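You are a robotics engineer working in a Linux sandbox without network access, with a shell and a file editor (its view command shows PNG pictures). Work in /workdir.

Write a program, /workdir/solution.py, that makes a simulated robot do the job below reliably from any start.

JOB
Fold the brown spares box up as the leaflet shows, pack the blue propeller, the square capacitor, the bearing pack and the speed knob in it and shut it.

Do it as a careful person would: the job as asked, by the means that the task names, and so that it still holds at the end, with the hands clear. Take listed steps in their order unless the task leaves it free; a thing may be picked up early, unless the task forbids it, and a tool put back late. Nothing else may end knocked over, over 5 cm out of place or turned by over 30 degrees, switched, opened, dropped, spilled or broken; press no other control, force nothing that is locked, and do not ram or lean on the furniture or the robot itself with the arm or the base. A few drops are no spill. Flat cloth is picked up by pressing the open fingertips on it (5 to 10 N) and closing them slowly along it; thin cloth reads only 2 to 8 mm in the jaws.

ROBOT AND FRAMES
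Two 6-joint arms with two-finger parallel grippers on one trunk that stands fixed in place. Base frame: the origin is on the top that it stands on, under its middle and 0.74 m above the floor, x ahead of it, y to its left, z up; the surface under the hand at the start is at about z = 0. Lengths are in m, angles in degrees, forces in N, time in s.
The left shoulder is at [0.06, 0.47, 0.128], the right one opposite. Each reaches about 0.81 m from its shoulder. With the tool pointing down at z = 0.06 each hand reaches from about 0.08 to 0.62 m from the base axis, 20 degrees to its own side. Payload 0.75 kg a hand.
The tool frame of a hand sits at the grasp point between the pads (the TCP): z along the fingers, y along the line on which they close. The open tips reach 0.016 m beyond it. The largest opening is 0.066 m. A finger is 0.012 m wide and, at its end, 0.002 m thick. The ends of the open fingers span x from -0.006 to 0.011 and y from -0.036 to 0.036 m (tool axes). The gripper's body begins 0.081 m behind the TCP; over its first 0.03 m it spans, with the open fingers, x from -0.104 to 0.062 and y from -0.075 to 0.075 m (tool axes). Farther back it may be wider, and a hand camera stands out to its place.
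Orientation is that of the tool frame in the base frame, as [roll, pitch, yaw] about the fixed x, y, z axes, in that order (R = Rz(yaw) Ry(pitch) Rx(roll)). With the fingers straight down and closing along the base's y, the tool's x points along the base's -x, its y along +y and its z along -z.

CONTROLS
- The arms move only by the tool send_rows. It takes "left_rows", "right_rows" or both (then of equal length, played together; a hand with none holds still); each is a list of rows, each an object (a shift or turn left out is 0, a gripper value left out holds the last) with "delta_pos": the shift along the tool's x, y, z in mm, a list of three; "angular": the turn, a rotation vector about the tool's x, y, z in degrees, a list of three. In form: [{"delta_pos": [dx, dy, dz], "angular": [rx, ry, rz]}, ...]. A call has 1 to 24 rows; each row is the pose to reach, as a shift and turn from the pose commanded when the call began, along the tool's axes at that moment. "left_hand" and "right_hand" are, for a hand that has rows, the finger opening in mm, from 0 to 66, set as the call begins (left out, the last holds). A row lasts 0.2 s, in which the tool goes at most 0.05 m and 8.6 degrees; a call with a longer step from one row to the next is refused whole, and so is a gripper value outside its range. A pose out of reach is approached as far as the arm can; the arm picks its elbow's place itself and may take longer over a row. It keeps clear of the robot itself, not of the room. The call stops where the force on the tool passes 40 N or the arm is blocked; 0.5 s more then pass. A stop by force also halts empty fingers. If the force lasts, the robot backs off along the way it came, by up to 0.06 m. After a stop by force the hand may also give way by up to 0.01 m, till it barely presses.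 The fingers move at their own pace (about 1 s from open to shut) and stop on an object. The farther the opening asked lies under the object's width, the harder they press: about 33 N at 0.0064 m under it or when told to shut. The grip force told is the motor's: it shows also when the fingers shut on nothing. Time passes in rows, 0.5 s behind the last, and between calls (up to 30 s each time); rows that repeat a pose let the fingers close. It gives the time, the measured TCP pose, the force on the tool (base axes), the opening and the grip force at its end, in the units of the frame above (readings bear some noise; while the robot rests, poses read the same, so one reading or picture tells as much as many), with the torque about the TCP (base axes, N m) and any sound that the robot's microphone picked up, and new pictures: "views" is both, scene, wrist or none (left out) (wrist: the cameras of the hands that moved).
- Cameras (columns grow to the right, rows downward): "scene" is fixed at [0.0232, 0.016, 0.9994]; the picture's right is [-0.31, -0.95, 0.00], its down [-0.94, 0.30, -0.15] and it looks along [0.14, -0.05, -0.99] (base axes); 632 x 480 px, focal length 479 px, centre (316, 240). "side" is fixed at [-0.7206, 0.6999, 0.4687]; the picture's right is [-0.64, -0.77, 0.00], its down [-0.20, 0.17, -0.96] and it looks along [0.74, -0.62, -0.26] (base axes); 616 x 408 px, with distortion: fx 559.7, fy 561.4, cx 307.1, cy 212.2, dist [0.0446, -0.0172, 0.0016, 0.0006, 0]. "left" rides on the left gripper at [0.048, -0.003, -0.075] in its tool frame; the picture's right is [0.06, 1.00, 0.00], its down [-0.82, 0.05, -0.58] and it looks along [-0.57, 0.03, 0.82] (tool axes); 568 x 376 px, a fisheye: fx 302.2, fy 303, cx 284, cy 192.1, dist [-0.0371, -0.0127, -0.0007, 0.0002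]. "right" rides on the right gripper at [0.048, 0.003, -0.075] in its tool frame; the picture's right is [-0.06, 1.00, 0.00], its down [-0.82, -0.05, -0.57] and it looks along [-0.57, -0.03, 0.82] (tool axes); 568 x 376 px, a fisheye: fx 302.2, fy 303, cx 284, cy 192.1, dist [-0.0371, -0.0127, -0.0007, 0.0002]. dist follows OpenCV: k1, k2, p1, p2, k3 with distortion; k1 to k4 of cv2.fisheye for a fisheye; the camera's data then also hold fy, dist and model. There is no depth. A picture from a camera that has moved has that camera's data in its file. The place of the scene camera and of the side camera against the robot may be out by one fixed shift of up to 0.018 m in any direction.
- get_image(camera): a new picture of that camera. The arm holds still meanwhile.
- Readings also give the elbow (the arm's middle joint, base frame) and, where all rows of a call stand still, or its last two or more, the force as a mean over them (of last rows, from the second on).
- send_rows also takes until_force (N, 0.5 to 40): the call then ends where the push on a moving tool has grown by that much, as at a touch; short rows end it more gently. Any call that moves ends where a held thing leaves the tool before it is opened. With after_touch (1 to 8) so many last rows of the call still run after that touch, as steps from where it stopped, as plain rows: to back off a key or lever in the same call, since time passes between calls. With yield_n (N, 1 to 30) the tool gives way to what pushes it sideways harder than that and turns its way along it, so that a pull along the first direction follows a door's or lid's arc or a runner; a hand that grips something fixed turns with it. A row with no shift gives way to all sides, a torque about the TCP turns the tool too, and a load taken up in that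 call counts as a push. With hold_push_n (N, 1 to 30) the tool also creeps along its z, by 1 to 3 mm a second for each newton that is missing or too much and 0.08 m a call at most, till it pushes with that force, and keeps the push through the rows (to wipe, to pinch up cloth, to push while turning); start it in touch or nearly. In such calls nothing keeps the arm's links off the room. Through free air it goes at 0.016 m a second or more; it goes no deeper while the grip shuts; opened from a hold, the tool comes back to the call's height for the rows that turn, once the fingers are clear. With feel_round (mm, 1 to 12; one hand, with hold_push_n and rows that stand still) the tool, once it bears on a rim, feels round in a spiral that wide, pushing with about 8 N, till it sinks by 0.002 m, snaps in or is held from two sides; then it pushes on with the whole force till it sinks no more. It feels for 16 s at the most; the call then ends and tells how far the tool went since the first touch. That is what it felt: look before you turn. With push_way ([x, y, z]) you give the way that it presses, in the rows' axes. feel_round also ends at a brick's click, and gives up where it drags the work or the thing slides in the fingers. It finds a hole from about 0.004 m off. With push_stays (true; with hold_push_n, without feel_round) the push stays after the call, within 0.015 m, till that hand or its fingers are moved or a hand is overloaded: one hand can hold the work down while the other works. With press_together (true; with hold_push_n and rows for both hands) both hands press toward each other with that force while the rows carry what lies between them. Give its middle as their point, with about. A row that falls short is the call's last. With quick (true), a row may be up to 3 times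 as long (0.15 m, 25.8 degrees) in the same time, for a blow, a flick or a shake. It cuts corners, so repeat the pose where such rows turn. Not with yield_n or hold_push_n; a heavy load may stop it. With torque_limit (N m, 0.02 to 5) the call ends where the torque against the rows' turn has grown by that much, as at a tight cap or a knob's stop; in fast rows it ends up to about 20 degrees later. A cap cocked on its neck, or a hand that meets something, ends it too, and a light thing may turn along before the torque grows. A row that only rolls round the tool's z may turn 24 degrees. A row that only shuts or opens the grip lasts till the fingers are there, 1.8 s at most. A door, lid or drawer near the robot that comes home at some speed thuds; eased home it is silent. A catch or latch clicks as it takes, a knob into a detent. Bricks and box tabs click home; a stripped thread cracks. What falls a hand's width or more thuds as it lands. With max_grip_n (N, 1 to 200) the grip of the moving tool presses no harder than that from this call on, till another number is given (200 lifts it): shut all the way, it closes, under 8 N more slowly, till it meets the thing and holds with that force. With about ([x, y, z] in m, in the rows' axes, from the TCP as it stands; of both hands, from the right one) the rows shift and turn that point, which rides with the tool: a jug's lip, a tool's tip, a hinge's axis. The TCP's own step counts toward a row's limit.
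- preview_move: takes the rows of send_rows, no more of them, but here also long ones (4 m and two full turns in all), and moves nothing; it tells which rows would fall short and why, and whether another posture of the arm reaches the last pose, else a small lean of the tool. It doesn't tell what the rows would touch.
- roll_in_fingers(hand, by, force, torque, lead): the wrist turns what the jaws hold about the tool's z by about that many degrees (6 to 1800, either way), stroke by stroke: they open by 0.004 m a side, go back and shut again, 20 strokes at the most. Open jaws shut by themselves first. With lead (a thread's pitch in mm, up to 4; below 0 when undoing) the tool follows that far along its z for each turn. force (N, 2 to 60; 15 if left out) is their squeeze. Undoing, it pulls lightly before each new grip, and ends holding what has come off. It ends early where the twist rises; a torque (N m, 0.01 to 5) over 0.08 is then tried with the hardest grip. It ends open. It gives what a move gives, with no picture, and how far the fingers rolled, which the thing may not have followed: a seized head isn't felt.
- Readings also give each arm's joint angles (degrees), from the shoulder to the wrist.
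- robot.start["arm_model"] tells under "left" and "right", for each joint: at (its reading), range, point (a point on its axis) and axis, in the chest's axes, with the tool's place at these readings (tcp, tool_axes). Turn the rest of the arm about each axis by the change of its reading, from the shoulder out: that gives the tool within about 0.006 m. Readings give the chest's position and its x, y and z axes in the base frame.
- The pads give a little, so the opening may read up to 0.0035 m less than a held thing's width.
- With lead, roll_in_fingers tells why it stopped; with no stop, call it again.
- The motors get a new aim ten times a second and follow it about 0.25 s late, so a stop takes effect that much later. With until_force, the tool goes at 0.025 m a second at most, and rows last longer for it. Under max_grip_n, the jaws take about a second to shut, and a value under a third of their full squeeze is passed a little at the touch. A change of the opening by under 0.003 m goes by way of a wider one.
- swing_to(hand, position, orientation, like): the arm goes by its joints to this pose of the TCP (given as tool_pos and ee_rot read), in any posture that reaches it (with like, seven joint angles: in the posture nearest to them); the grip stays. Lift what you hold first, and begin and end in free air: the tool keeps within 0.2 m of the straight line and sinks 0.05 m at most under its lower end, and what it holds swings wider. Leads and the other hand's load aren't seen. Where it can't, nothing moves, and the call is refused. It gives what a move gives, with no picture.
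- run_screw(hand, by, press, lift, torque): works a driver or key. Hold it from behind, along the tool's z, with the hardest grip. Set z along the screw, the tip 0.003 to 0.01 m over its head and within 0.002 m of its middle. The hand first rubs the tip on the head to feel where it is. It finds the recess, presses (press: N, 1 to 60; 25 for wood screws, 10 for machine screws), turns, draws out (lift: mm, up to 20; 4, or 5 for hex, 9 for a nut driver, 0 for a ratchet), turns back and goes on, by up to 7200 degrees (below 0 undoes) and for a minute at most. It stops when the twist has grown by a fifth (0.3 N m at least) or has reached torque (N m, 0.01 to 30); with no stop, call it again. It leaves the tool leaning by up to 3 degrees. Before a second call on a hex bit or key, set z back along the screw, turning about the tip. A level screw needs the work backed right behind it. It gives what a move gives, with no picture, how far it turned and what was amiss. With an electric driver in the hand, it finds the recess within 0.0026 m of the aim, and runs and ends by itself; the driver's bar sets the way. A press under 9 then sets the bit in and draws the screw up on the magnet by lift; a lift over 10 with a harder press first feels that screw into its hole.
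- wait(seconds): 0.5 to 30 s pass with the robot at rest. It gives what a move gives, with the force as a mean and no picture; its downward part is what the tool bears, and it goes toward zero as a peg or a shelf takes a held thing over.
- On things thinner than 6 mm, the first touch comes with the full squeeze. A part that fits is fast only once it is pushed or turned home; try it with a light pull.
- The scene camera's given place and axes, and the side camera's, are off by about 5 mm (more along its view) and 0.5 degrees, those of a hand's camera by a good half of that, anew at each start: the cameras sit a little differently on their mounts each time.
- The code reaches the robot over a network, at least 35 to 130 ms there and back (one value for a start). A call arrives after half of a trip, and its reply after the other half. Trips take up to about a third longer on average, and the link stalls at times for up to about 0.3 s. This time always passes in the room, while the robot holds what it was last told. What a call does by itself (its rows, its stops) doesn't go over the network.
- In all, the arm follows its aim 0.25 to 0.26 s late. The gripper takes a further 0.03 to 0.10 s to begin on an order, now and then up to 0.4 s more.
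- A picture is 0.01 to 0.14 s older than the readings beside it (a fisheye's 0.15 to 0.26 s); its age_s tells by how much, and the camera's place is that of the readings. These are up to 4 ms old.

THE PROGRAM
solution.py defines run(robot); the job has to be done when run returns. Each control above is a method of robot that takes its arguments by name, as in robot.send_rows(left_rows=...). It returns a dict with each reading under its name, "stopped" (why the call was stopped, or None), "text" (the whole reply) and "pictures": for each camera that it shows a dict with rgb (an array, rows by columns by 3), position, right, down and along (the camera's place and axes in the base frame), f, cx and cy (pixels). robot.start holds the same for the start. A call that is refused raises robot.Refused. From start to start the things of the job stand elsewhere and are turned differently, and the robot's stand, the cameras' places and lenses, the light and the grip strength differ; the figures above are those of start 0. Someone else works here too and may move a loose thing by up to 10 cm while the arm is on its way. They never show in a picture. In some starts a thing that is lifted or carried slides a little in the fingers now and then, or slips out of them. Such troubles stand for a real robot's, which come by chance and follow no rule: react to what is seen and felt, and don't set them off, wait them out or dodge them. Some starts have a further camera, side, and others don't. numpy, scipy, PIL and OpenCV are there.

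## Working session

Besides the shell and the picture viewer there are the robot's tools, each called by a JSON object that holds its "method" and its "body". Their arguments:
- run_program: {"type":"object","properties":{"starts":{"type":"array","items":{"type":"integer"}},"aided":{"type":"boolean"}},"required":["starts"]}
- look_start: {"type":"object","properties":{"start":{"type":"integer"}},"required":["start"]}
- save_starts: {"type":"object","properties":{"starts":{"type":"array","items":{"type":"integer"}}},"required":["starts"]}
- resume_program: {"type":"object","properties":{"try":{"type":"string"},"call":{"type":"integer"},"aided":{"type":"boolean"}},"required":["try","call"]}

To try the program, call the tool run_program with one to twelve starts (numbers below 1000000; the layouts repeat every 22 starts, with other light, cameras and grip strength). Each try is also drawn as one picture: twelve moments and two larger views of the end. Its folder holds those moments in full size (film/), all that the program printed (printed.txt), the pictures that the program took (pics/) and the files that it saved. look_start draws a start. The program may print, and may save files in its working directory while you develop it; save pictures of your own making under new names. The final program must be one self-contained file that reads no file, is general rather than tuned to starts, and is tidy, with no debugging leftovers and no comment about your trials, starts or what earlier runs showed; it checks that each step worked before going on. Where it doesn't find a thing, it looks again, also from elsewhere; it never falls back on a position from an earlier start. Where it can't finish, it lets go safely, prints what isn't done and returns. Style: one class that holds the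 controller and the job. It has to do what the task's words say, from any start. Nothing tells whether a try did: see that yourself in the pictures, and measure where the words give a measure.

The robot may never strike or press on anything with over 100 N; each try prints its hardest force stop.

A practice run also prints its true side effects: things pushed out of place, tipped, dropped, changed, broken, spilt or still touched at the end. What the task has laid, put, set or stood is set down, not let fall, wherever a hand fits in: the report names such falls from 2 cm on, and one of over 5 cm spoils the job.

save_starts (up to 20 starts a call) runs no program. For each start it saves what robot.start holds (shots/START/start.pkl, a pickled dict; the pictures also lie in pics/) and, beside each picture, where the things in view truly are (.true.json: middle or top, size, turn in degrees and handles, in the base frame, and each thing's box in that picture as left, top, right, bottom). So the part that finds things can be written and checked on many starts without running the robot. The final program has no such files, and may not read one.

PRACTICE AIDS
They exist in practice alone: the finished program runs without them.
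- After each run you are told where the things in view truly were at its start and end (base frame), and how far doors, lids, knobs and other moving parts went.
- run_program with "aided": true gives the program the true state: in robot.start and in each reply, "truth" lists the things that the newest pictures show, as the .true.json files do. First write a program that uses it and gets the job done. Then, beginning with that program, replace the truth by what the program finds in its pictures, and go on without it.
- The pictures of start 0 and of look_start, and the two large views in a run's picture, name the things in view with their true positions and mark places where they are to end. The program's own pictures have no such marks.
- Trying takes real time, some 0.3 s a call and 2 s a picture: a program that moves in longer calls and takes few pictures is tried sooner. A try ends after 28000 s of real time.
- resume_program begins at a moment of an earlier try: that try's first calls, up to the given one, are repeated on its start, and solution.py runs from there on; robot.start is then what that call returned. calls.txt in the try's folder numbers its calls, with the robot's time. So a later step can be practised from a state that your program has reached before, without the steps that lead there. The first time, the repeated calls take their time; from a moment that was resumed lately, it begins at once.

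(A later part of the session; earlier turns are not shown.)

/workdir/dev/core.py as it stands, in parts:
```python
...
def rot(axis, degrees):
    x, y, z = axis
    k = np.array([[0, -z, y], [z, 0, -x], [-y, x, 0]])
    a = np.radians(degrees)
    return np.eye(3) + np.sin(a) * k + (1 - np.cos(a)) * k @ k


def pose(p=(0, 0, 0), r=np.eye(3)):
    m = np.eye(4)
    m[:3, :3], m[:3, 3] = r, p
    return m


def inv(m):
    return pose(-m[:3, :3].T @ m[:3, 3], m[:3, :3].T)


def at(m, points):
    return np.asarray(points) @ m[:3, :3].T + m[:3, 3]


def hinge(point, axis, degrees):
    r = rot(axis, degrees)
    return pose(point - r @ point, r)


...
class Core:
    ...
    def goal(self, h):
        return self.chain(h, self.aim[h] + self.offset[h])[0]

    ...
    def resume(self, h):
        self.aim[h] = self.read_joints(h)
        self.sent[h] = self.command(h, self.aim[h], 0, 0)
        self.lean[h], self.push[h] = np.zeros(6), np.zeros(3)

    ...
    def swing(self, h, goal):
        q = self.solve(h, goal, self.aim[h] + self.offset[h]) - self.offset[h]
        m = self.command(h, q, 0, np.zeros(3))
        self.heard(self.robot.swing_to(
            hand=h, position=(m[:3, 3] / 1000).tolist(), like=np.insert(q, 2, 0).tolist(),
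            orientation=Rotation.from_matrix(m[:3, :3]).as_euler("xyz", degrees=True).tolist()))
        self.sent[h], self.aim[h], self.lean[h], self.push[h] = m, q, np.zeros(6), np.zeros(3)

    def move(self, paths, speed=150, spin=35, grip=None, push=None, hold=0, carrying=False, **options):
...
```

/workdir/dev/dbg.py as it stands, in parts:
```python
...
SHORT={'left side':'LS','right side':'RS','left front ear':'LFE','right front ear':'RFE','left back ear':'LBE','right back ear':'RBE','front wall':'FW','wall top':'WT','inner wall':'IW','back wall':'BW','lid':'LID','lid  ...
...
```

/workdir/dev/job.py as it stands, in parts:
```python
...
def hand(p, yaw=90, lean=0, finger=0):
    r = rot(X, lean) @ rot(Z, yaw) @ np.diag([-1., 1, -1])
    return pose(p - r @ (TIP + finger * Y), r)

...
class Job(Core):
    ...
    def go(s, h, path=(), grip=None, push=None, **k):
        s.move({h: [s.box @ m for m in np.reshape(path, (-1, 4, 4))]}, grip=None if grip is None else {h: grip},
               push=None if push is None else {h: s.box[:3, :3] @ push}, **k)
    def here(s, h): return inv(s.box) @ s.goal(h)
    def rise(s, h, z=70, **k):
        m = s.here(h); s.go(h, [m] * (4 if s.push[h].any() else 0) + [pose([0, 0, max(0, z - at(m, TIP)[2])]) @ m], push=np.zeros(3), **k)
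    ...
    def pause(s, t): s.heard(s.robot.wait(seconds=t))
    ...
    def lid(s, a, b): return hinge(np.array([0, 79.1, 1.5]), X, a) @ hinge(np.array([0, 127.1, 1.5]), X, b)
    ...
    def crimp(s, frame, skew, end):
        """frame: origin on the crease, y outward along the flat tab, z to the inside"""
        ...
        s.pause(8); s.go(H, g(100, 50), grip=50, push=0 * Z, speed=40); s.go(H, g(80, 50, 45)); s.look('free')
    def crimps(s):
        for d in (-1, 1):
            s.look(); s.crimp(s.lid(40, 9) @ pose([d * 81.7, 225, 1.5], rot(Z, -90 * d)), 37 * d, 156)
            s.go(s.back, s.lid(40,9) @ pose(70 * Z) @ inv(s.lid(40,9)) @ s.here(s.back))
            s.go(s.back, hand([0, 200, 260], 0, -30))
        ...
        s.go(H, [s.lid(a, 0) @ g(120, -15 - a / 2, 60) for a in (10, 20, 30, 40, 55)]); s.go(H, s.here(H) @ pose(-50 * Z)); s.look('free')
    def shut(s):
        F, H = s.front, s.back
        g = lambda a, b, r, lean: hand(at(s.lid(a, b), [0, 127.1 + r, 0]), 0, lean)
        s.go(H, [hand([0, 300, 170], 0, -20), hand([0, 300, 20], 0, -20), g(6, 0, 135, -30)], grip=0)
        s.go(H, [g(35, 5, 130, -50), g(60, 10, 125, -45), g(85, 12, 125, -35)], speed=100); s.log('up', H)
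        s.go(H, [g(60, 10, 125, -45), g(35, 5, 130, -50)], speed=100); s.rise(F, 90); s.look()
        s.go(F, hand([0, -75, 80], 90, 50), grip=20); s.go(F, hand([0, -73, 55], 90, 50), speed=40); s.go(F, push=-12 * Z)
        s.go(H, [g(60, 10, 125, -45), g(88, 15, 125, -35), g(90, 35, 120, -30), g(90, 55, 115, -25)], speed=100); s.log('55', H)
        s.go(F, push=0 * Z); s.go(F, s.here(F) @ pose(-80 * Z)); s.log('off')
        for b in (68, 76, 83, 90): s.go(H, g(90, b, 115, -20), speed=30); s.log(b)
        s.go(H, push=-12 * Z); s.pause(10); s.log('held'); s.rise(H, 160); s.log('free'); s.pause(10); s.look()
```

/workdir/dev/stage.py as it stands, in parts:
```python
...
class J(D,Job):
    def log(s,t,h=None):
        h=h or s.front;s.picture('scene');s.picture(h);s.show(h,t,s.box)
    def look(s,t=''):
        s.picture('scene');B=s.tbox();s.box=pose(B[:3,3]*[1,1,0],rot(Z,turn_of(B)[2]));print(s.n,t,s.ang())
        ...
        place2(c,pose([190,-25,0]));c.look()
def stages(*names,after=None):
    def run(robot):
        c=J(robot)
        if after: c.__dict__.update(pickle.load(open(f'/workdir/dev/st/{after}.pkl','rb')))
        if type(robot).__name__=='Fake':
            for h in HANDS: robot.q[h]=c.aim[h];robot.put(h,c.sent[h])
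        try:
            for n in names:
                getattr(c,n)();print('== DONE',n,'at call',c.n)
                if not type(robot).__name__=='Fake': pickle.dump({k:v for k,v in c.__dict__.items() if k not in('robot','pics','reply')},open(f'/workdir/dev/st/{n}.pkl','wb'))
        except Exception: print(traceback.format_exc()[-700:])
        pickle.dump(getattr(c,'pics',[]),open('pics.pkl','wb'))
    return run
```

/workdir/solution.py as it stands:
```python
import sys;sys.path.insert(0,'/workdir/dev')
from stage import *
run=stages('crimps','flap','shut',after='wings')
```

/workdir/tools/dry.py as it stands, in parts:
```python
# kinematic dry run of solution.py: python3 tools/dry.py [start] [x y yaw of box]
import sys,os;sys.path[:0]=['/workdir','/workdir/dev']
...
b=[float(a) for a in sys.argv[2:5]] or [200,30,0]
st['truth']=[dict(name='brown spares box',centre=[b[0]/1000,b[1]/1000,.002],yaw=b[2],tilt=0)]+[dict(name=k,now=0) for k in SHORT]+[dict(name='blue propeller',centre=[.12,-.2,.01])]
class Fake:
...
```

```bash
cd /workdir && tools/o | sed 's/IW=92//; s/WT=87//; s/LBE=93?//; s/RBE=94//' | cut -c1-200
```

```text
== 046_start2
321  box [180.8 -19.7  -1. ] 3.3 t0   LID=8? RW=81? LW=82 LBE=93 BW=40 
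325 t=474 122 l tip [-75.3 181.2 100.7] err [-5.2 -0.1 -1.5] F [-6.1 -3.  -1.2] w 57.9 box [181.  -19.7  -1. ] 3.2 t0   LID=10 RW=81? LW=113 LBE=93 BW=40 
328 t=476 122 l tip [-68.6 171.3 110.1] err [ 1.5  1.6 -2.2] F [-3.   0.2 -3.8] w 26.8 box [181.1 -19.7  -1. ] 3.1 t0   LID=10 RW=81? LW=123 LBE=93 BW=38 
331 t=477 135 l tip [-64.  172.  109.1] err [ 0.7  1.  -2. ] F [-6.3 -3.5 -0.2] w 23.4 box [181.3 -19.6  -1. ] 3.0 t0   LID=10 RW=81? LW=132 LBE=93 BW=38 
334 t=479 145.5 l tip [-59.2 174.1 108.1] err [ 1.9  1.7 -1.8] F [-4.5 -1.3  0.3] w 22.3 box [181.6 -19.4  -1. ] 2.8 t0   LID=11 RW=81? LW=146 LBE=93 BW=38 
   TEXT 335 ['stopped in row 2 (left hand): the held thing left the tool; the commanded pose is now the measured one'] [-0.5, 2.2, 0.1] [0.4, -0.9, 1.7]
338 t=482 156 l tip [-56. 175. 108.] err [ 2.3  0.9 -0.5] F [-3.2 -1.  -1.3] w 6.3 box [181.9 -19.2  -1. ] 2.4 t0   LID=11 RW=81? LW=155 LBE=93 BW=39 
342 free box [182.3 -19.   -1. ] 2.2 t0   LID=10? RW=81? LW=90 LBE=93 BW=34 
346  box [182.3 -18.9  -1. ] 2.2 t0   LID=10 RW=81? LW=90? LBE=93 BW=34 
350 t=507 122 l tip [ 70.1 180.7 102.8] err [ 0.  -0.7  0.6] F [ 4.  -3.1 -1.3] w 58.3 box [182.3 -18.8  -1. ] 2.2 t0   LID=10 RW=81 LW=90? LBE=93 BW=34 
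353 t=508 122 l tip [ 67.9 174.1 111. ] err [-2.1  4.4 -1.3] F [ 2.6  6.1 -1.2] w 38.9 box [182.1 -18.7  -1. ] 2.4 t0   LID=2 RW=82 LW=90? LBE=93 BW=41 
356 t=510 135 l tip [ 65.7 174.3 111.9] err [0.9 3.3 0.8] F [9.3 1.8 1.9] w 38.5 box [181.6 -18.7  -1. ] 2.8 t0   RW=82 LW=90? LBE=93 BW=41 
359 t=512 145.5 l tip [ 63.  175.6 110.9] err [1.9 3.2 1. ] F [9.5 3.  2.7] w 38.4 box [180.8 -18.6  -1. ] 3.4 t0   LID=3 RW=83 LW=90? LBE=93 BW=40 
362 t=513 156 l tip [ 60.8 177.3 109.9] err [2.5 3.2 1.4] F [11.7  1.5  1.8] w 38.2 box [180.5 -18.5  -1. ] 3.9 t0   LID=5 RW=84 LW=90? LBE=93 BW=38 
366 free box [179.7 -18.6  -1. ] 4.5 t0   LID=6? RW=80 LW=90? LBE=93 BW=38 
== DONE crimps at call 368
369  box [179.6 -18.5  -1. ] 4.5 t0   LID=6 RW=80? LW=90? LBE=93 BW=38 
375 t=538 118 l tip [  3.2 260.4  34.5] err [-0.1 -1.6  1.7] F [ 1.  -0.3  1.6] w 0.0 box [179.8 -18.6  -1. ] 4.5 t0   LID=12 RW=80? LW=90? LBE=93 
379 t=541 open l tip [  3.9 230.5  35.5] err [ 0.6 -1.9  1.2] F [ 0.3 -4.6  0.1] w 59.7 box [179.8 -18.3  -1. ] 4.5 t0   LID=12 RW=80? LW=90 LBE=93 BW=2 
382 t=543 175 l tip [  1.4 220.   12.3] err [-1.9  2.7 -4.5] F [ 0.9 -1.5  2.8] w 59.5 box [179.8 -18.4  -1. ] 4.5 t0   RW=80? LW=90 LBE=93 BW=2 
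387 free box [179.8 -18.4  -1. ] 4.5 t0   LID=5 RW=80 LW=90? LBE=93 BW=3 
== DONE flap at call 387
   TEXT 388 ["left hand out of reach, approached as far as the arm can: row 12 (row 12: the arm would meet the robot's body; short by 0.006 m and 0.0 degrees)"] [0.4, -1.5, 2.9] [-1.0, -0.9, 30.3]
[0, 300, 20], 0, -20), g(6, 0, 135, -30)], grip=0)
    ~~~~^^^^^^^^^^^^^^^^^^^^^^^^^^^^^^^^^^^^^^^^^^^^^^^^^^^^^^^^^^^^^^^^^^^^^^^^^^^^^^^^^^^^^^^^^
  File "/workdir/dev/job.py", line 15, in go
    s.move({h: [s.box @ m for m in np.reshape(path, (-1, 4, 4))]}, grip=None if grip is None else {h: grip},
    ~~~~~~^^^^^^^^^^^^^^^^^^^^^^^^^^^^^^^^^^^^^^^^^^^^^^^^^^^^^^^^^^^^^^^^^^^^^^^^^^^^^^^^^^^^^^^^^^^^^^^^^^
           push=None if push is None else {h: s.box[:3, :3] @ push}, **k)
           ^^^^^^^^^^^^^^^^^^^^^^^^^^^^^^^^^^^^^^^^^^^^^^^^^^^^^^^^^^^^^^
  File "/workdir/dev/core.py", line 219, in move
    raise Trouble(stop or "a pose was out of reach")
core.Trouble: a pose was out of reach

04:06:37
```

```bash
cd /workdir
python3 - <<'E'
s=open('dev/job.py').read()
a=s.index("    def crimps(s):");b=s.index("    def shut(s):")
s=s[:a]+'''    def lidnow(s):
        s.look(); s.log('lid', s.back); return s.truth['BW']['now'], s.truth['LID']['now']
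    def crimps(s):
        for d in (1,):
            L = s.lid(*s.lidnow()); s.crimp(L @ pose([d * 81.7, 225, 1.5], rot(Z, -90 * d)), 37 * d, 158)
            s.go(s.back, L @ pose(70 * Z) @ inv(L) @ s.here(s.back))
            s.go(s.back, hand([0, 200, 260], 0, -30))
    def flap(s):
        H = s.back; a, b = s.lidnow()
        panel = lambda a, f: s.lid(a, b) @ hinge(np.array([0, 275, 1.5]), X, f)
        m = hand([0, 299, 1.5], 0, -90)
        s.go(H, panel(a, 0) @ m @ pose(-60 * Z), grip=60); s.go(H, panel(a, 0) @ m, speed=70); s.go(H, grip=0, hold=5)
        s.go(H, [panel(a - (a - 22) * t, 88 * t) @ m for t in np.linspace(0, 1, 12)]); s.log('88', H)
        g = lambda a, f, lean, w: hand(at(panel(a, f), [0, 302, 0]), 0, lean, w / 2)
        s.go(H, g(24, 100, 10, 14), grip=14); s.go(H, g(28, 110, -5, 50), grip=50, hold=2); s.log('open', H)
        s.go(H, [g(30, f, -5, 50) for f in (120, 130, 138)], speed=40); s.log('138', H); s.pause(8)
        s.go(H, [g(32, f, -5, 50) for f in (110, 80, 60)], speed=40, push=0 * Z)
        s.go(H, s.here(H) @ pose(-50 * Z)); s.go(s.back, hand([0, 200, 260], 0, -30)); s.look('free')
    def flap2(s):
        s.crimp(s.lid(*s.lidnow()) @ pose([0, 275, 1.5]), 0, 168)
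'''+s[b:]
s=s.replace("s.go(H, [hand([0, 300, 170], 0, -20), hand([0, 300, 20], 0, -20), g(6, 0, 135, -30)], grip=0)","s.go(H, g(25, 5, 170, -50), grip=0); s.go(H, g(25, 5, 135, -50))")
open('dev/job.py','w').write(s)
s=open('tools/dry.py').read()
s=s.replace("[dict(name=k,now=0) for k in SHORT]","[dict(name=k,now={'back wall':38,'lid':9}.get(k,0)) for k in SHORT]")
open('tools/dry.py','w').write(s)
s=open('dev/stage.py').read()
s=s.replace("def stages(*names,after=None):","def stages(*names,after=None,sync=False):").replace("        try:\n            for n in names:","        elif sync:\n            c.resume(sync);c.swing(sync,c.goal(sync))\n        try:\n            for n in names:")
open('dev/stage.py','w').write(s)
E
sed -n 340,348p runs/046_start2/calls.txt | cut -c1-150
tools/s "'crimps','flap','flap2','shut',after='wings',sync='left'"
```

```text
340 492.6 s send_rows
341 493.7 s send_rows
342 493.8 s get_image
343 495.1 s send_rows
344 500.6 s send_rows
345 501.5 s send_rows
346 501.6 s get_image
347 504.3 s send_rows
348 506.8 s send_rows
CLOSE arms/post/table [232.8 106.2 -15.4] [('shut', 171)]
CLOSE arms/post/table [198.3 106.2  -9.1] [('shut', 171)]
dry ok
```

```bash
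cd /workdir && sed -i 's/s.go(H, g(25, 5, 170, -50), grip=0); s.go(H, g(25, 5, 135, -50))/s.go(H, g(28, 5, 165, -30), grip=0); s.go(H, g(28, 5, 135, -40))/' dev/job.py && tools/s "'crimps','flap','flap2','shut',after='wings',sync='left'"
```

```text
dry ok
```

{"method": "resume_program", "body": {"try": "046_start2", "call": 345, "aided": true}}

```text
start 2: the program ran to its end; ended at 644 s after 110 calls; force stops 0; side effects: none; picture: runs/047_start2/film.png
truly, at the start (base frame, m): brown spares box middle [0.233, -0.007, 0.002], turned -15.0 degrees; blue propeller middle [0.119, -0.202, 0.011], turned 91.0 degrees; brown spares box inside top [0.233, -0.006, 0.003], turned -15.0 degrees; square capacitor middle [0.235, -0.353, 0.009], turned -11.0 degrees; bearing pack middle [0.166, -0.294, 0.009], turned 126.0 degrees; speed knob middle [0.279, -0.294, 0.009], turned 113.0 degrees; brown spares box lid flap middle [0.307, 0.278, 0.002], turned to 0.0 degrees (shut 90.0, open 0.0); brown spares box inner wall middle [0.193, -0.16, 0.002], turned to -0.0 degrees (shut 90.0, open 0.0); brown spares box right front ear middle [0.313, -0.137, 0.002], turned to -0.0 degrees (shut 90.0, open 0.0); brown spares box wall top middle [0.2, -0.134, 0.002], turned to -0.0 degrees (shut 90.0, open 0.0); brown spares box front wall middle [0.206, -0.107, 0.002], turned to -0.0 degrees (shut 90.0, open 0.0); brown spares box lid middle [0.283, 0.188, 0.002], turned to -0.0 degrees (shut 90.0, open 0.0); brown spares box right lid wing middle [0.381, 0.165, 0.002], turned to 0.0 degrees (shut 90.0, open 0.0); brown spares box left lid wing middle [0.187, 0.216, 0.002], turned to 0.0 degrees (shut 90.0, open 0.0)
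truly, at the end (base frame, m): brown spares box middle [0.182, -0.024, 0.002], turned 4.0 degrees; blue propeller middle [0.329, -0.391, 0.015], turned 89.0 degrees; brown spares box inside top [0.181, -0.022, 0.003], turned 4.0 degrees; square capacitor middle [0.298, -0.423, 0.009], turned -16.0 degrees; bearing pack middle [0.169, -0.297, 0.009], turned 127.0 degrees; speed knob middle [0.279, -0.294, 0.009], turned 113.0 degrees; brown spares box lid flap middle [0.178, 0.026, 0.172], turned to 100.0 degrees (shut 90.0, open 0.0); brown spares box wall top middle [0.186, -0.1, 0.05], turned to 87.0 degrees (shut 90.0, open 0.0); brown spares box front wall middle [0.187, -0.103, 0.026], turned to 89.4 degrees (shut 90.0, open 0.0); brown spares box lid middle [0.176, 0.064, 0.11], turned to 55.5 degrees (shut 90.0, open 0.0); brown spares box right lid wing middle [0.259, 0.051, 0.108], turned to 90.3 degrees (shut 90.0, open 0.0); brown spares box left lid wing middle [0.095, 0.041, 0.108], turned to 90.0 degrees (shut 90.0, open 0.0); brown spares box right side middle [0.268, -0.018, 0.026], turned to 89.7 degrees (shut 90.0, open 0.0); brown spares box left side middle [0.095, -0.029, 0.026], turned to 89.7 degrees (shut 90.0, open 0.0); brown spares box right back ear middle [0.236, 0.056, 0.026], turned to 89.0 degrees (shut 90.0, open 0.0); brown spares box left back ear middle [0.117, 0.048, 0.026], turned to 88.8 degrees (shut 90.0, open 0.0)
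truly, parts that move: brown spares box lid flap turns from 90 (shut) to 0 (open) degrees: 0 at the start, -1.4 to 172 on the way, 100 at the end; brown spares box inner wall turns from 90 (shut) to 0 (open) degrees: -0 at the start, -0 to 92.1 on the way, 92.1 at the end; brown spares box right front ear turns from 90 (shut) to 0 (open) degrees: -0 at the start, -0 to 89.6 on the way, 89.6 at the end; brown spares box wall top turns from 90 (shut) to 0 (open) degrees: -0 at the start, -0 to 87.1 on the way, 87 at the end; brown spares box front wall turns from 90 (shut) to 0 (open) degrees: -0 at the start, -0 to 89.5 on the way, 89.4 at the end; brown spares box lid turns from 90 (shut) to 0 (open) degrees: -0 at the start, -0 to 92.4 on the way, 55.5 at the end; brown spares box right lid wing turns from 90 (shut) to 0 (open) degrees: 0 at the start, 0 to 163.3 on the way, 90.3 at the end; brown spares box left lid wing turns from 90 (shut) to 0 (open) degrees: 0 at the start, 0 to 172 on the way, 90 at the end
```

```bash
cd /workdir && cat > tools/oo <<'E'
#!/bin/bash
/workdir/tools/o $1 | sed -E 's/ (IW=9[12]|WT=87|LBE=9[34]|RBE=9[34])\??//g' | cut -c1-220
E
chmod +x tools/oo; tools/oo
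```

```text
== 047_start2
322  box [182.3 -18.9  -1. ] 2.2 t0 LID=10 RW=81? LW=82? BW=34
324 t=502 lid l tip [  2.8 199.9 261.8] err [-0.4  0.5 -0.3] F [ 0.   0.8 -1.1] w 50.4 box [182.2 -18.9  -1. ] 2.2 t0 LID=10? RW=81? LW=82? BW=34
328 t=508 122 l tip [ 74.5 191.5  92.8] err [4.4 1.2 0.9] F [ 6.5 -1.9 -0.4] w 58.3 box [182.2 -18.8  -1. ] 2.3 t0 LID=9 RW=119 LW=82? BW=30
331 t=511 122 l tip [ 67.2 178.9 105. ] err [-2.9 -0.7  1.9] F [ 1.8  1.7 -2.4] w 21.5 box [182.1 -18.6  -1. ] 2.4 t0 LID=10 RW=136 LW=82? BW=34
334 t=513 135 l tip [ 62.  180.6 101.6] err [-2.7 -0.3 -0.2] F [ 8.4 -2.4 -0.2] w 23.2 box [181.8 -18.6  -1. ] 2.5 t0 LID=10 RW=146 LW=82? BW=33
337 t=515 146.5 l tip [ 57.3 181.7 101. ] err [-3.5 -0.6  0.7] F [ 6.6 -0.8 -0.8] w 18.4 box [181.7 -18.6  -1. ] 2.6 t0 LID=10 RW=155 LW=82? BW=34
340 t=516 158 l tip [ 54.8 183.3  99.3] err [-3.  -0.7  0.7] F [ 7.6 -1.9 -0.1] w 13.5 box [181.7 -18.6  -1. ] 2.6 t0 LID=10 RW=163 LW=82? BW=34
344 free box [181.3 -18.3  -1. ] 2.9 t0 LID=9? RW=90 LW=82? BW=29
== DONE crimps at call 346
347  box [181.3 -18.2  -1. ] 2.9 t0 LID=9 RW=90? LW=82? BW=29
349 t=531 lid l tip [  3.4 199.2 261.6] err [ 0.1 -1.   1.1] F [ 1.  -0.6 -0.3] w 49.6 box [181.3 -18.2  -1. ] 2.9 t0 LID=9? RW=90? LW=82? BW=29
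355 t=543 88 l tip [  3.2 237.  117.6] err [-0.1 -1.1  0. ] F [-1.3  4.4 -1.5] w 1.9 box [181.3 -18.1  -1. ] 3.0 t0 FL=86 LID=11 RW=90? LW=82? BW=20
359 t=546 open l tip [  3.1 194.1 133.8] err [-0.2  1.5  1.7] F [ 0.5 -1.8  3.6] w 50.1 box [181.3 -18.1  -1. ] 3.0 t0 FL=97 LID=17 RW=90? LW=82? BW=22
362 t=548 138 l tip [  3.1 185.2 125. ] err [-0.2  1.7  0.4] F [0.1 2.7 5.4] w 50.3 box [181.3 -18.1  -1. ] 3.0 t0 FL=127 LID=19 RW=90? LW=82? BW=22
367 free box [181.3 -18.2  -1. ] 2.9 t0 FL=76? LID=12? RW=90? LW=82? BW=28
== DONE flap at call 367
368  box [181.3 -18.2  -1. ] 2.9 t0 FL=76? LID=12? RW=90? LW=82? BW=28
370 t=562 lid l tip [  4.1 199.8 261.9] err [ 0.8 -0.6  1.3] F [ 0.6 -3.8  2.7] w 49.6 box [181.3 -18.2  -1. ] 2.9 t0 FL=76 LID=12? RW=90? LW=82? BW=28
374 t=566 122 l tip [  4.1 226.1 109.3] err [0.8 0.  0.7] F [0.5 2.4 3.7] w 57.8 box [181.3 -18.1  -1. ] 3.0 t0 FL=118 LID=12 RW=90? LW=82? BW=28
377 t=568 122 l tip [  3.4 216.2 119.9] err [ 0.1  0.1 -0.5] F [-0.3  5.2  0. ] w 27.0 box [181.3 -18.2  -1. ] 3.0 t0 FL=119 LID=13 RW=90? LW=82? BW=27
380 t=570 135 l tip [  3.3 212.1 115.1] err [-0.  -1.1 -0.5] F [0.  0.6 4.3] w 23.1 box [181.3 -18.2  -1. ] 3.0 t0 FL=133 LID=14 RW=90? LW=82? BW=27
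383 t=572 151.5 l tip [  2.8 211.2 108.2] err [-0.5  0.1 -1.6] F [1.6 1.  1.4] w 18.4 box [181.3 -18.2  -1. ] 3.0 t0 FL=152 LID=14 RW=90? LW=82? BW=26
   TEXT 384 ['stopped in row 3 (left hand): the held thing left the tool; the commanded pose is now the measured one'] [0.5, -1.3, -0.2] [0.6, -2.2, 2.8]
387 t=575 168 l tip [  2.3 210.2 104.4] err [-1.  -0.8 -0.4] F [1.5 0.3 0.5] w 6.3 box [181.3 -18.2  -1. ] 3.0 t0 FL=169 LID=12 RW=90? LW=82? BW=28
391 free box [181.1 -18.2  -1. ] 3.0 t0 FL=100 LID=10? RW=90? LW=82? BW=27
== DONE flap2 at call 391
396 t=592 up l tip [  4.3  70.7 174.6] err [1.  0.8 0.5] F [-1.4  6.  -2.2] w 0.0 box [181.2 -18.1  -1. ] 3.0 t0 FL=100 LID=21 RW=90? LW=82? BW=78
399  box [181.2 -18.7   0. ] 3.0 t0 FL=100 LID=12 RW=90 LW=90 BW=36
405 t=608 55 l tip [  3.9 -14.  119.9] err [0.6 0.  2.7] F [-0.9  6.9 -0.3] w 0.0 box [181.2 -17.6   0. ] 2.9 t0 FL=100 LID=53 RW=90 LW=90 BW=91
409 t=611 off r tip [   0.7 -132.9  106.9] err [ 0.7 -0.3 -2.4] F [ 3.4  3.5 -0.8] w 19.9 box [181.2 -18.2   0. ] 2.9 t0 FL=100 LID=53 RW=90 LW=90 BW=91
412 t=613 68 r tip [  -0.3 -134.2  106.3] err [-0.3 -1.6 -3. ] F [ 2.8  3.2 -0.7] w 19.9 box [181.2 -18.6   0. ] 3.0 t0 FL=100 LID=66 RW=90 LW=90 BW=91
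415 t=614 76 r tip [  -0.4 -134.4  106.2] err [-0.4 -1.8 -3.1] F [ 2.1  3.3 -1.1] w 19.9 box [182.3 -20.5   0. ] 3.1 t0 FL=100 LID=73 RW=90 LW=90 BW=91
418 t=616 83 r tip [  -0.4 -134.6  106. ] err [-0.4 -2.  -3.3] F [ 2.2  3.7 -1.4] w 19.9 box [182.5 -20.9   0. ] 3.3 t0 FL=100 LID=81 RW=90 LW=90 BW=91
421 t=618 90 r tip [  -0.5 -134.7  105.9] err [-0.5 -2.1 -3.4] F [ 2.4  2.4 -1. ] w 19.9 box [182.5 -21.1   0. ] 3.2 t0 FL=100 LID=88 RW=90 LW=90 BW=91
425 t=630 held r tip [  -1.  -135.3  105.6] err [-1.  -2.7 -3.7] F [ 2.1  1.3 -0.6] w 19.9 box [181.6 -18.9   0. ] 3.2 t0 FL=103 LID=92 RW=90 LW=90 BW=91
428 t=632 free r tip [  -1.1 -135.4  105.6] err [-1.1 -2.8 -3.7] F [ 0.1  2.1 -1.7] w 19.9 box [181.7 -23.4   0. ] 3.7 t0 FL=100 LID=56 RW=90 LW=90 BW=51
430  box [181.7 -23.4   0. ] 3.7 t0 FL=100 LID=56 RW=90 LW=90 BW=51
== DONE shut at call 430
04:10:52
```

```bash
cd /workdir
ls view pics | head -40; python3 - <<'E'
import json,glob
t=json.load(open(glob.glob('/workdir/shots/0/**/*scene*.true.json',recursive=True)[0]))
for x in (t if isinstance(t,list) else t['things']):
    if 'flap' in x['name'] or x['name'].endswith('box') or 'leaf' in x['name'] or 'inside' in x['name'] or x['name'].endswith('lid') or 'inner' in x['name']: print(x)
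E
```

```text
pics:

view:
a.png
b.png
cal.pkl
m0.png
m1.png
m2.png
m3.png
{'name': 'brown spares box', 'centre': [0.204, -0.107, 0.002], 'size': [0.173, 0.158, 0.003], 'yaw': 149.0, 'tilt': 0, 'foot_top_z': [0.0, 0.003], 'box': [302, 163, 395, 259]}
{'name': 'brown spares box inside', 'top': [0.203, -0.108, 0.003], 'size': [0.146, 0.121], 'yaw': 149.0}
{'name': 'brown spares box inner wall', 'centre': [0.285, 0.028, 0.002], 'handles': [[0.293, 0.042, 0.002]], 'moves': 'turns', 'axis': [0.86, -0.51, 0.0], 'pivot': [0.272, 0.008, 0.002], 'now': 0.0, 'shut_open': [90.0, 0.0], 'box': [256, 155, 296, 234]}
{'name': 'leaflet', 'centre': [0.497, -0.153, 0.133], 'size': [0.42, 0.193, 0.265], 'yaw': -86.0, 'tilt': 0, 'foot_top_z': [0.0, 0.265], 'box': [199, 0, 435, 142]}
```

```bash
cd /workdir && ls runs | head -12; ls runs/001*/pics | head -30
```

```text
003_start0
004_start12
004_start2
005_start2
006_start14
006_start2
007_start2
008_start2
009_start2
010_start2
011_start2
012_start2ls: cannot access 'runs/001*/pics': No such file or directory
```

```bash
cd /workdir && ls runs/003*/pics runs/004*/pics | head -60; tools/v -r '003*' -s 0.5 -n 4 left right
```

```text
runs/003_start0/pics:
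000_left.json
000_left.png
000_right.json
000_right.png
000_scene.json
000_scene.png
000_side.json
000_side.png
002_right.json
002_right.png
003_right.json
003_right.png
004_right.json
004_right.png
006_right.json
006_right.png
007_right.json
007_right.png
008_right.json
008_right.png
009_right.json
009_right.png
011_right.json
011_right.png
012_right.json
012_right.png
014_right.json
014_right.png
016_right.json
016_right.png
017_right.json
017_right.png

runs/004_start12/pics:
000_left.json
000_left.png
000_right.json
000_right.png
000_scene.json
000_scene.png
000_side.json
000_side.png
001_scene.json
001_scene.png
002_right.json
002_right.png
003_right.json
003_right.png
005_right.json
005_right.png
006_right.json
006_right.png
008_right.json
008_right.png
009_right.json
009_right.png
011_right.json
011_right.png
012_right.json
/workdir/runs/003_start0 14 (752, 1136, 3)
```

View /workdir/view/a.png

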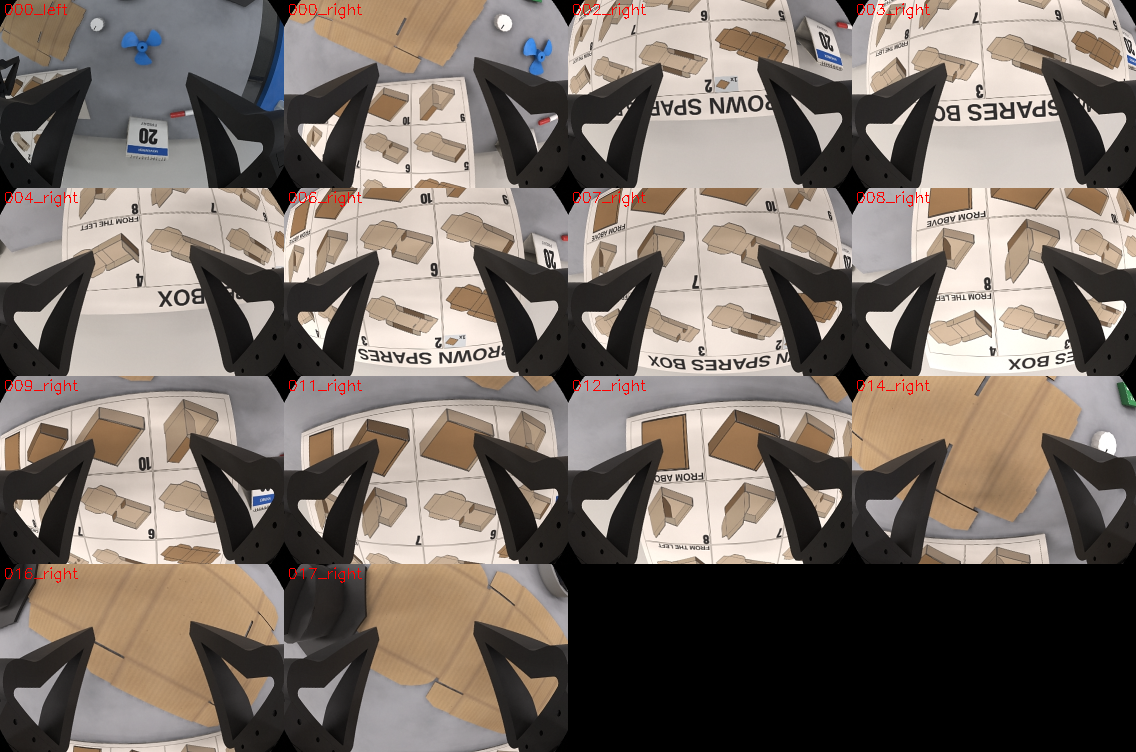

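```bash
cd /workdir && python3 - <<'E'
s=open('dev/job.py').read()
a=s.index("    def shut(s):")
s=s[:a]+'''    def lidup(s):
        F, H = s.front, s.back
        g = lambda a, b, r, lean, w=0: hand(at(s.lid(a, b), [0, 127.1 + r, 0]), 0, lean, -w / 2)
        s.rise(F, 90); s.look()
        s.go(F, hand([0, -75, 80], 90, 50), grip=30); s.go(F, hand([0, -73, 55], 90, 50), speed=40); s.go(F, push=-12 * Z)
        s.go(H, g(28, 5, 175, -30), grip=0); s.go(H, g(28, 5, 135, -40))
        s.go(H, [g(60, 10, 125, -45), g(88, 15, 125, -35), g(90, 35, 100, -45)], speed=100)
        s.go(H, [g(90, 45, 80, -45, 66), g(90, 55, 58, -42, 66)], speed=60, grip=66); s.log('55', H)
    def shut(s):
        F, H = s.front, s.back
        g = lambda b: hand(at(s.lid(90, b), [0, 127.1 + 62, 0]), 0, b - 100, -33)
        f = lambda y, z: hand([0, y, z], 90, 55)
        s.go(H, g(60), speed=30); s.go(F, push=0 * Z); s.go(F, [f(-85, 60), f(-95, 85)]); s.go(H, g(67), speed=20); s.log('67')
        s.go(F, f(-63, 80), speed=30); s.log('tuck')
        s.move({F: s.box @ f(-65, 57), H: s.box @ g(78)}, speed=20); s.log('78')
        s.go(H, g(83), speed=20); s.go(F, [f(-75, 60), f(-100, 80)]); s.log('83')
        s.go(H, g(90), speed=20, push=-8 * Z); s.log('90', H)
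        s.go(F, [hand([0, -55, 70], 90, 45), hand([0, -55, 52], 90, 45)], speed=50); s.go(F, push=-10 * Z); s.pause(10); s.log('held')
        s.rise(H, 160); s.log('back free'); s.rise(F, 160); s.log('free'); s.pause(20); s.look()
'''
open('dev/job.py','w').write(s)
E
tools/s "'lidup','shut',after='flap'"; sed -n 390,394p runs/047_start2/calls.txt
```

```text
dry ok
390 560.1 s send_rows
391 561.5 s send_rows
392 561.7 s get_image
393 561.8 s get_image
394 562.0 s get_image
```

{"method": "resume_program", "body": {"try": "047_start2", "call": 391, "aided": true}}

```text
start 2: the program ran to its end; ended at 595 s after 31 calls; force stops 1, the hardest at 49 N; side effects: spares box flap is still touched; picture: runs/048_start2/film.png
truly, at the start (base frame, m): brown spares box middle [0.233, -0.007, 0.002], turned -15.0 degrees; blue propeller middle [0.119, -0.202, 0.011], turned 91.0 degrees; brown spares box inside top [0.233, -0.006, 0.003], turned -15.0 degrees; square capacitor middle [0.235, -0.353, 0.009], turned -11.0 degrees; bearing pack middle [0.166, -0.294, 0.009], turned 126.0 degrees; speed knob middle [0.279, -0.294, 0.009], turned 113.0 degrees; brown spares box lid flap middle [0.307, 0.278, 0.002], turned to 0.0 degrees (shut 90.0, open 0.0); brown spares box inner wall middle [0.193, -0.16, 0.002], turned to -0.0 degrees (shut 90.0, open 0.0); brown spares box right front ear middle [0.313, -0.137, 0.002], turned to -0.0 degrees (shut 90.0, open 0.0); brown spares box wall top middle [0.2, -0.134, 0.002], turned to -0.0 degrees (shut 90.0, open 0.0); brown spares box front wall middle [0.206, -0.107, 0.002], turned to -0.0 degrees (shut 90.0, open 0.0); brown spares box lid middle [0.283, 0.188, 0.002], turned to -0.0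 degrees (shut 90.0, open 0.0); brown spares box right lid wing middle [0.381, 0.165, 0.002], turned to 0.0 degrees (shut 90.0, open 0.0); brown spares box left lid wing middle [0.187, 0.216, 0.002], turned to 0.0 degrees (shut 90.0, open 0.0)
truly, at the end (base frame, m): brown spares box middle [0.185, -0.008, 0.002], turned 5.0 degrees; blue propeller middle [0.329, -0.391, 0.015], turned 89.0 degrees; square capacitor middle [0.298, -0.423, 0.009], turned -16.0 degrees; bearing pack middle [0.169, -0.297, 0.009], turned 127.0 degrees; speed knob middle [0.279, -0.294, 0.009], turned 113.0 degrees; brown spares box lid flap middle [0.191, -0.087, 0.053], turned to 51.3 degrees (shut 90.0, open 0.0); brown spares box wall top middle [0.191, -0.083, 0.05], turned to 86.6 degrees (shut 90.0, open 0.0); brown spares box lid middle [0.184, 0.0, 0.058], turned to 86.6 degrees (shut 90.0, open 0.0); brown spares box front wall middle [0.191, -0.087, 0.026], turned to 90.3 degrees (shut 90.0, open 0.0); brown spares box back wall middle [0.179, 0.072, 0.026], turned to 86.8 degrees (shut 90.0, open 0.0); brown spares box right back ear middle [0.239, 0.073, 0.026], turned to 89.3 degrees (shut 90.0, open 0.0); brown spares box left back ear middle [0.119, 0.063, 0.026], turned to 89.3 degrees (shut 90.0, open 0.0); brown spares box right lid wing middle [0.266, 0.001, 0.04], turned to 90.3 degrees (shut 90.0, open 0.0); brown spares box left lid wing middle [0.103, -0.012, 0.04], turned to 88.7 degrees (shut 90.0, open 0.0); brown spares box right side middle [0.272, -0.001, 0.026], turned to 89.1 degrees (shut 90.0, open 0.0); brown spares box left side middle [0.098, -0.015, 0.026], turned to 89.1 degrees (shut 90.0, open 0.0)
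truly, parts that move: brown spares box lid flap turns from 90 (shut) to 0 (open) degrees: 0 at the start, -1.3 to 128.9 on the way, 51.3 at the end; brown spares box inner wall turns from 90 (shut) to 0 (open) degrees: -0 at the start, -0 to 92.1 on the way, 92 at the end; brown spares box right front ear turns from 90 (shut) to 0 (open) degrees: -0 at the start, -0 to -0 on the way, -0 at the end; brown spares box wall top turns from 90 (shut) to 0 (open) degrees: -0 at the start, -0 to 87.1 on the way, 86.6 at the end; brown spares box front wall turns from 90 (shut) to 0 (open) degrees: -0 at the start, -0 to 90.3 on the way, 90.3 at the end; brown spares box lid turns from 90 (shut) to 0 (open) degrees: -0 at the start, -0 to 86.6 on the way, 86.6 at the end; brown spares box right lid wing turns from 90 (shut) to 0 (open) degrees: 0 at the start, 0 to 163.3 on the way, 90.3 at the end; brown spares box left lid wing turns from 90 (shut) to 0 (open) degrees: 0 at the start, 0 to 90 on the way, 88.7 at the end
```

```bash
cd /workdir && tools/oo; tools/v -s 0.5 -n 4 -l 12 right
```

```text
== 048_start2
369  box [181.2 -19.1   0. ] 2.9 t0 FL=76 LID=12? RW=90? LW=82? BW=28
378 t=579 55 l tip [ 4.6 50.2 79.2] err [ 1.3 -7.2 16.8] F [-2.3  0.3 14.1] w 64.5 box [181.1 -18.   -1. ] 3.0 t0 FL=76 LID=45 RW=90 LW=90 BW=91
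== DONE lidup at call 378
384 t=584 67 r tip [  0.  -94.7  85.2] err [ 0.  -1.1 -2.8] F [ 1.6  3.5 -2.8] w 30.0 box [181.8 -20.7  -1. ] 2.8 t0 FL=76 LID=63 RW=90 LW=90 LBE=109 BW=91 RBE=109
387 t=586 tuck r tip [ -0.4 -63.   79.9] err [-0.4 -1.4 -3.1] F [-1.7 -5.6  1.7] w 29.8 box [181.8 -21.   -1. ] 2.9 t0 FL=110 LID=61 RW=90 LW=90 LBE=106 BW=91 RBE=106
390 t=588 78 r tip [ -0.3 -65.   57.4] err [-0.3 -1.4 -2.6] F [0.2 0.3 3. ] w 29.8 box [181.9 -21.   -1. ] 2.9 t0 FL=108 LID=73 RW=90 LW=90 BW=88
394 t=591 83 r tip [ -0.5 -99.7  80.4] err [-0.5 -1.1 -2.7] F [ 2.5  3.6 -2. ] w 30.0 box [181.9 -21.3  -1. ] 2.9 t0 FL=76 LID=76 RW=90 LW=90 BW=85
397 t=592 90 l tip [ 5.7 40.5 60.1] err [ 2.4 -9.2 14.3] F [-0.4  1.1 18.3] w 65.0 box [181.8 -21.2   1.9] 2.8 t1 FL=65 LID=83 RW=90 LW=89 BW=86
   TEXT 398 ['stopped in row 7 (right hand): the force on the tool passed its limit at 49 N (the readings are from after the stop); the commanded pose is now the measured one'] [-1.3, 1.6, 0.6] [-1.0, -0.6, 0.7]
^^^^^^^^^^^
  File "/workdir/dev/job.py", line 15, in go
    s.move({h: [s.box @ m for m in np.reshape(path, (-1, 4, 4))]}, grip=None if grip is None else {h: grip},
    ~~~~~~^^^^^^^^^^^^^^^^^^^^^^^^^^^^^^^^^^^^^^^^^^^^^^^^^^^^^^^^^^^^^^^^^^^^^^^^^^^^^^^^^^^^^^^^^^^^^^^^^^
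           push=None if push is None else {h: s.box[:3, :3] @ push}, **k)
           ^^^^^^^^^^^^^^^^^^^^^^^^^^^^^^^^^^^^^^^^^^^^^^^^^^^^^^^^^^^^^^
  File "/workdir/dev/core.py", line 219, in move
    raise Trouble(stop or "a pose was out of reach")
core.Trouble: stopped in row 7 (right hand): the force on the tool passed its limit at 49 N (the readings are from after the stop); the commanded pose is now the measured one

04:13:52
/workdir/runs/048_start2 4 (188, 1136, 3)
```

View /workdir/view/a.png

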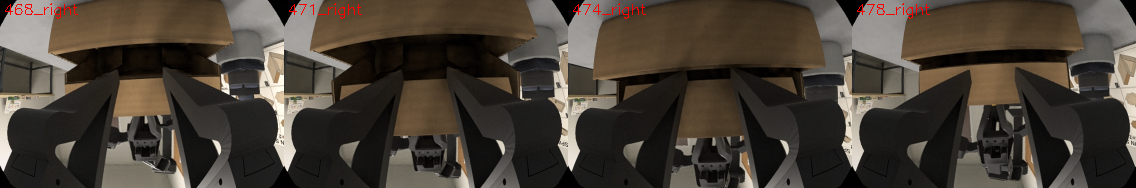

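```bash
cd /workdir && ls runs/048_start2/pics | grep png | tr '\n' ' '; python3 - <<'E'
import cv2,numpy as np,glob
r='runs/048_start2/pics/'
a=cv2.imread(r+'468_right.png');a=(255*(a/255.)**.45).astype(np.uint8)
fs=sorted(glob.glob(r+'*left.png'));b=cv2.imread(fs[-2])
c=cv2.imread(r+'467_scene.png')[60:260,150:450];c=cv2.resize(c,(568,376))
d=cv2.imread(r+'473_scene.png')[60:260,150:450];d=cv2.resize(d,(568,376))
cv2.imwrite('view/a.png',np.vstack([np.hstack([a,b]),np.hstack([c,d])]))
E
```

```text
453_scene.png 461_scene.png 462_left.png 467_scene.png 468_right.png 470_scene.png 471_right.png 473_scene.png 474_right.png 477_scene.png 478_right.png 480_scene.png 481_left.png 
```

View /workdir/view/a.png

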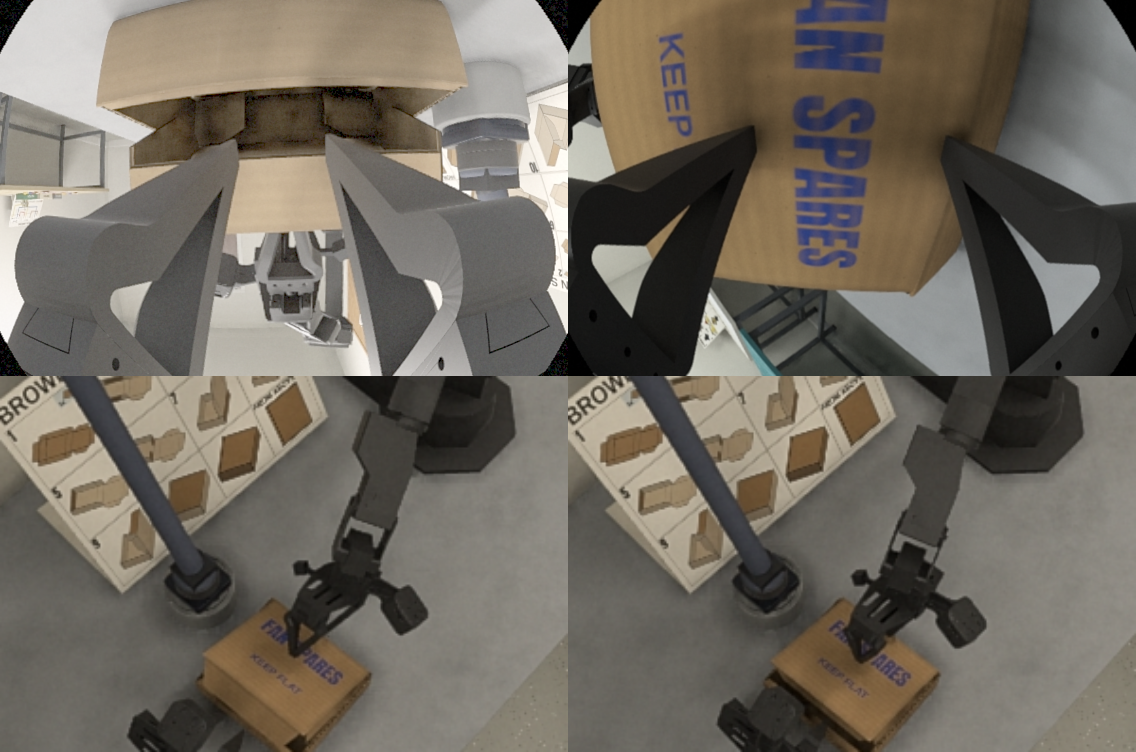

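```bash
cd /workdir && python3 - <<'E'
s=open('dev/job.py').read()
a=s.index("    def lidup(s):")
s=s[:a]+'''    def astride(s, b, gap=3):
        L = s.lid(90, b); p = np.array([0, 80.6 + gap, 35]); o = at(L, [0, 127.1, 0]) - p; u = L[:3, 1]
        q = o + u * (np.sqrt((o @ u) ** 2 - o @ o + 66 ** 2) - o @ u)
        return hand(p, 0, np.degrees(np.arctan(q[2] / q[1])), 33)
    def lidup(s):
        F, H = s.front, s.back
        g = lambda a, b, r, lean, w=0: hand(at(s.lid(a, b), [0, 127.1 + r, 0]), 0, lean, -w / 2)
        s.rise(F, 90); s.look()
        s.go(F, hand([0, -75, 80], 90, 50), grip=30); s.go(F, hand([0, -73, 55], 90, 50), speed=40); s.go(F, push=-12 * Z)
        s.go(H, g(28, 5, 175, -30), grip=0); s.go(H, g(28, 5, 135, -40))
        s.go(H, [g(60, 10, 125, -45), g(88, 15, 125, -35), g(90, 35, 100, -55)], speed=100)
        s.go(H, g(90, 40, 55, -65), speed=60); s.go(H, grip=66, hold=3); s.go(H, [s.astride(42), s.astride(55)], speed=40); s.log('55', H)
    def shut(s):
        F, H = s.front, s.back; g = s.astride
        f = lambda y, z: hand([0, y, z], 90, 55)
        s.go(H, g(60), speed=30); s.go(F, push=0 * Z); s.go(F, [f(-85, 60), f(-95, 85)]); s.go(H, g(69), speed=20); s.log('67')
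        s.go(F, f(-63, 80), speed=30); s.log('tuck')
        s.move({F: s.box @ f(-65, 58), H: s.box @ g(82, 1)}, speed=20); s.log('78')
        s.go(H, g(88, 1), speed=20); s.log('85'); s.go(F, [f(-75, 60), f(-100, 80)]); s.log('83')
        s.go(H, g(91, 1), speed=20, push=-8 * Z); s.log('90', H)
        s.go(F, [hand([0, -55, 75], 90, 45), hand([0, -55, 54], 90, 45)], speed=30); s.go(F, push=-10 * Z); s.pause(10); s.log('held')
        s.rise(H, 160); s.log('back free'); s.rise(F, 160); s.log('free'); s.pause(20); s.look()
'''
open('dev/job.py','w').write(s)
E
tools/s "'lidup','shut',after='flap'"
```

```text
dry ok
```

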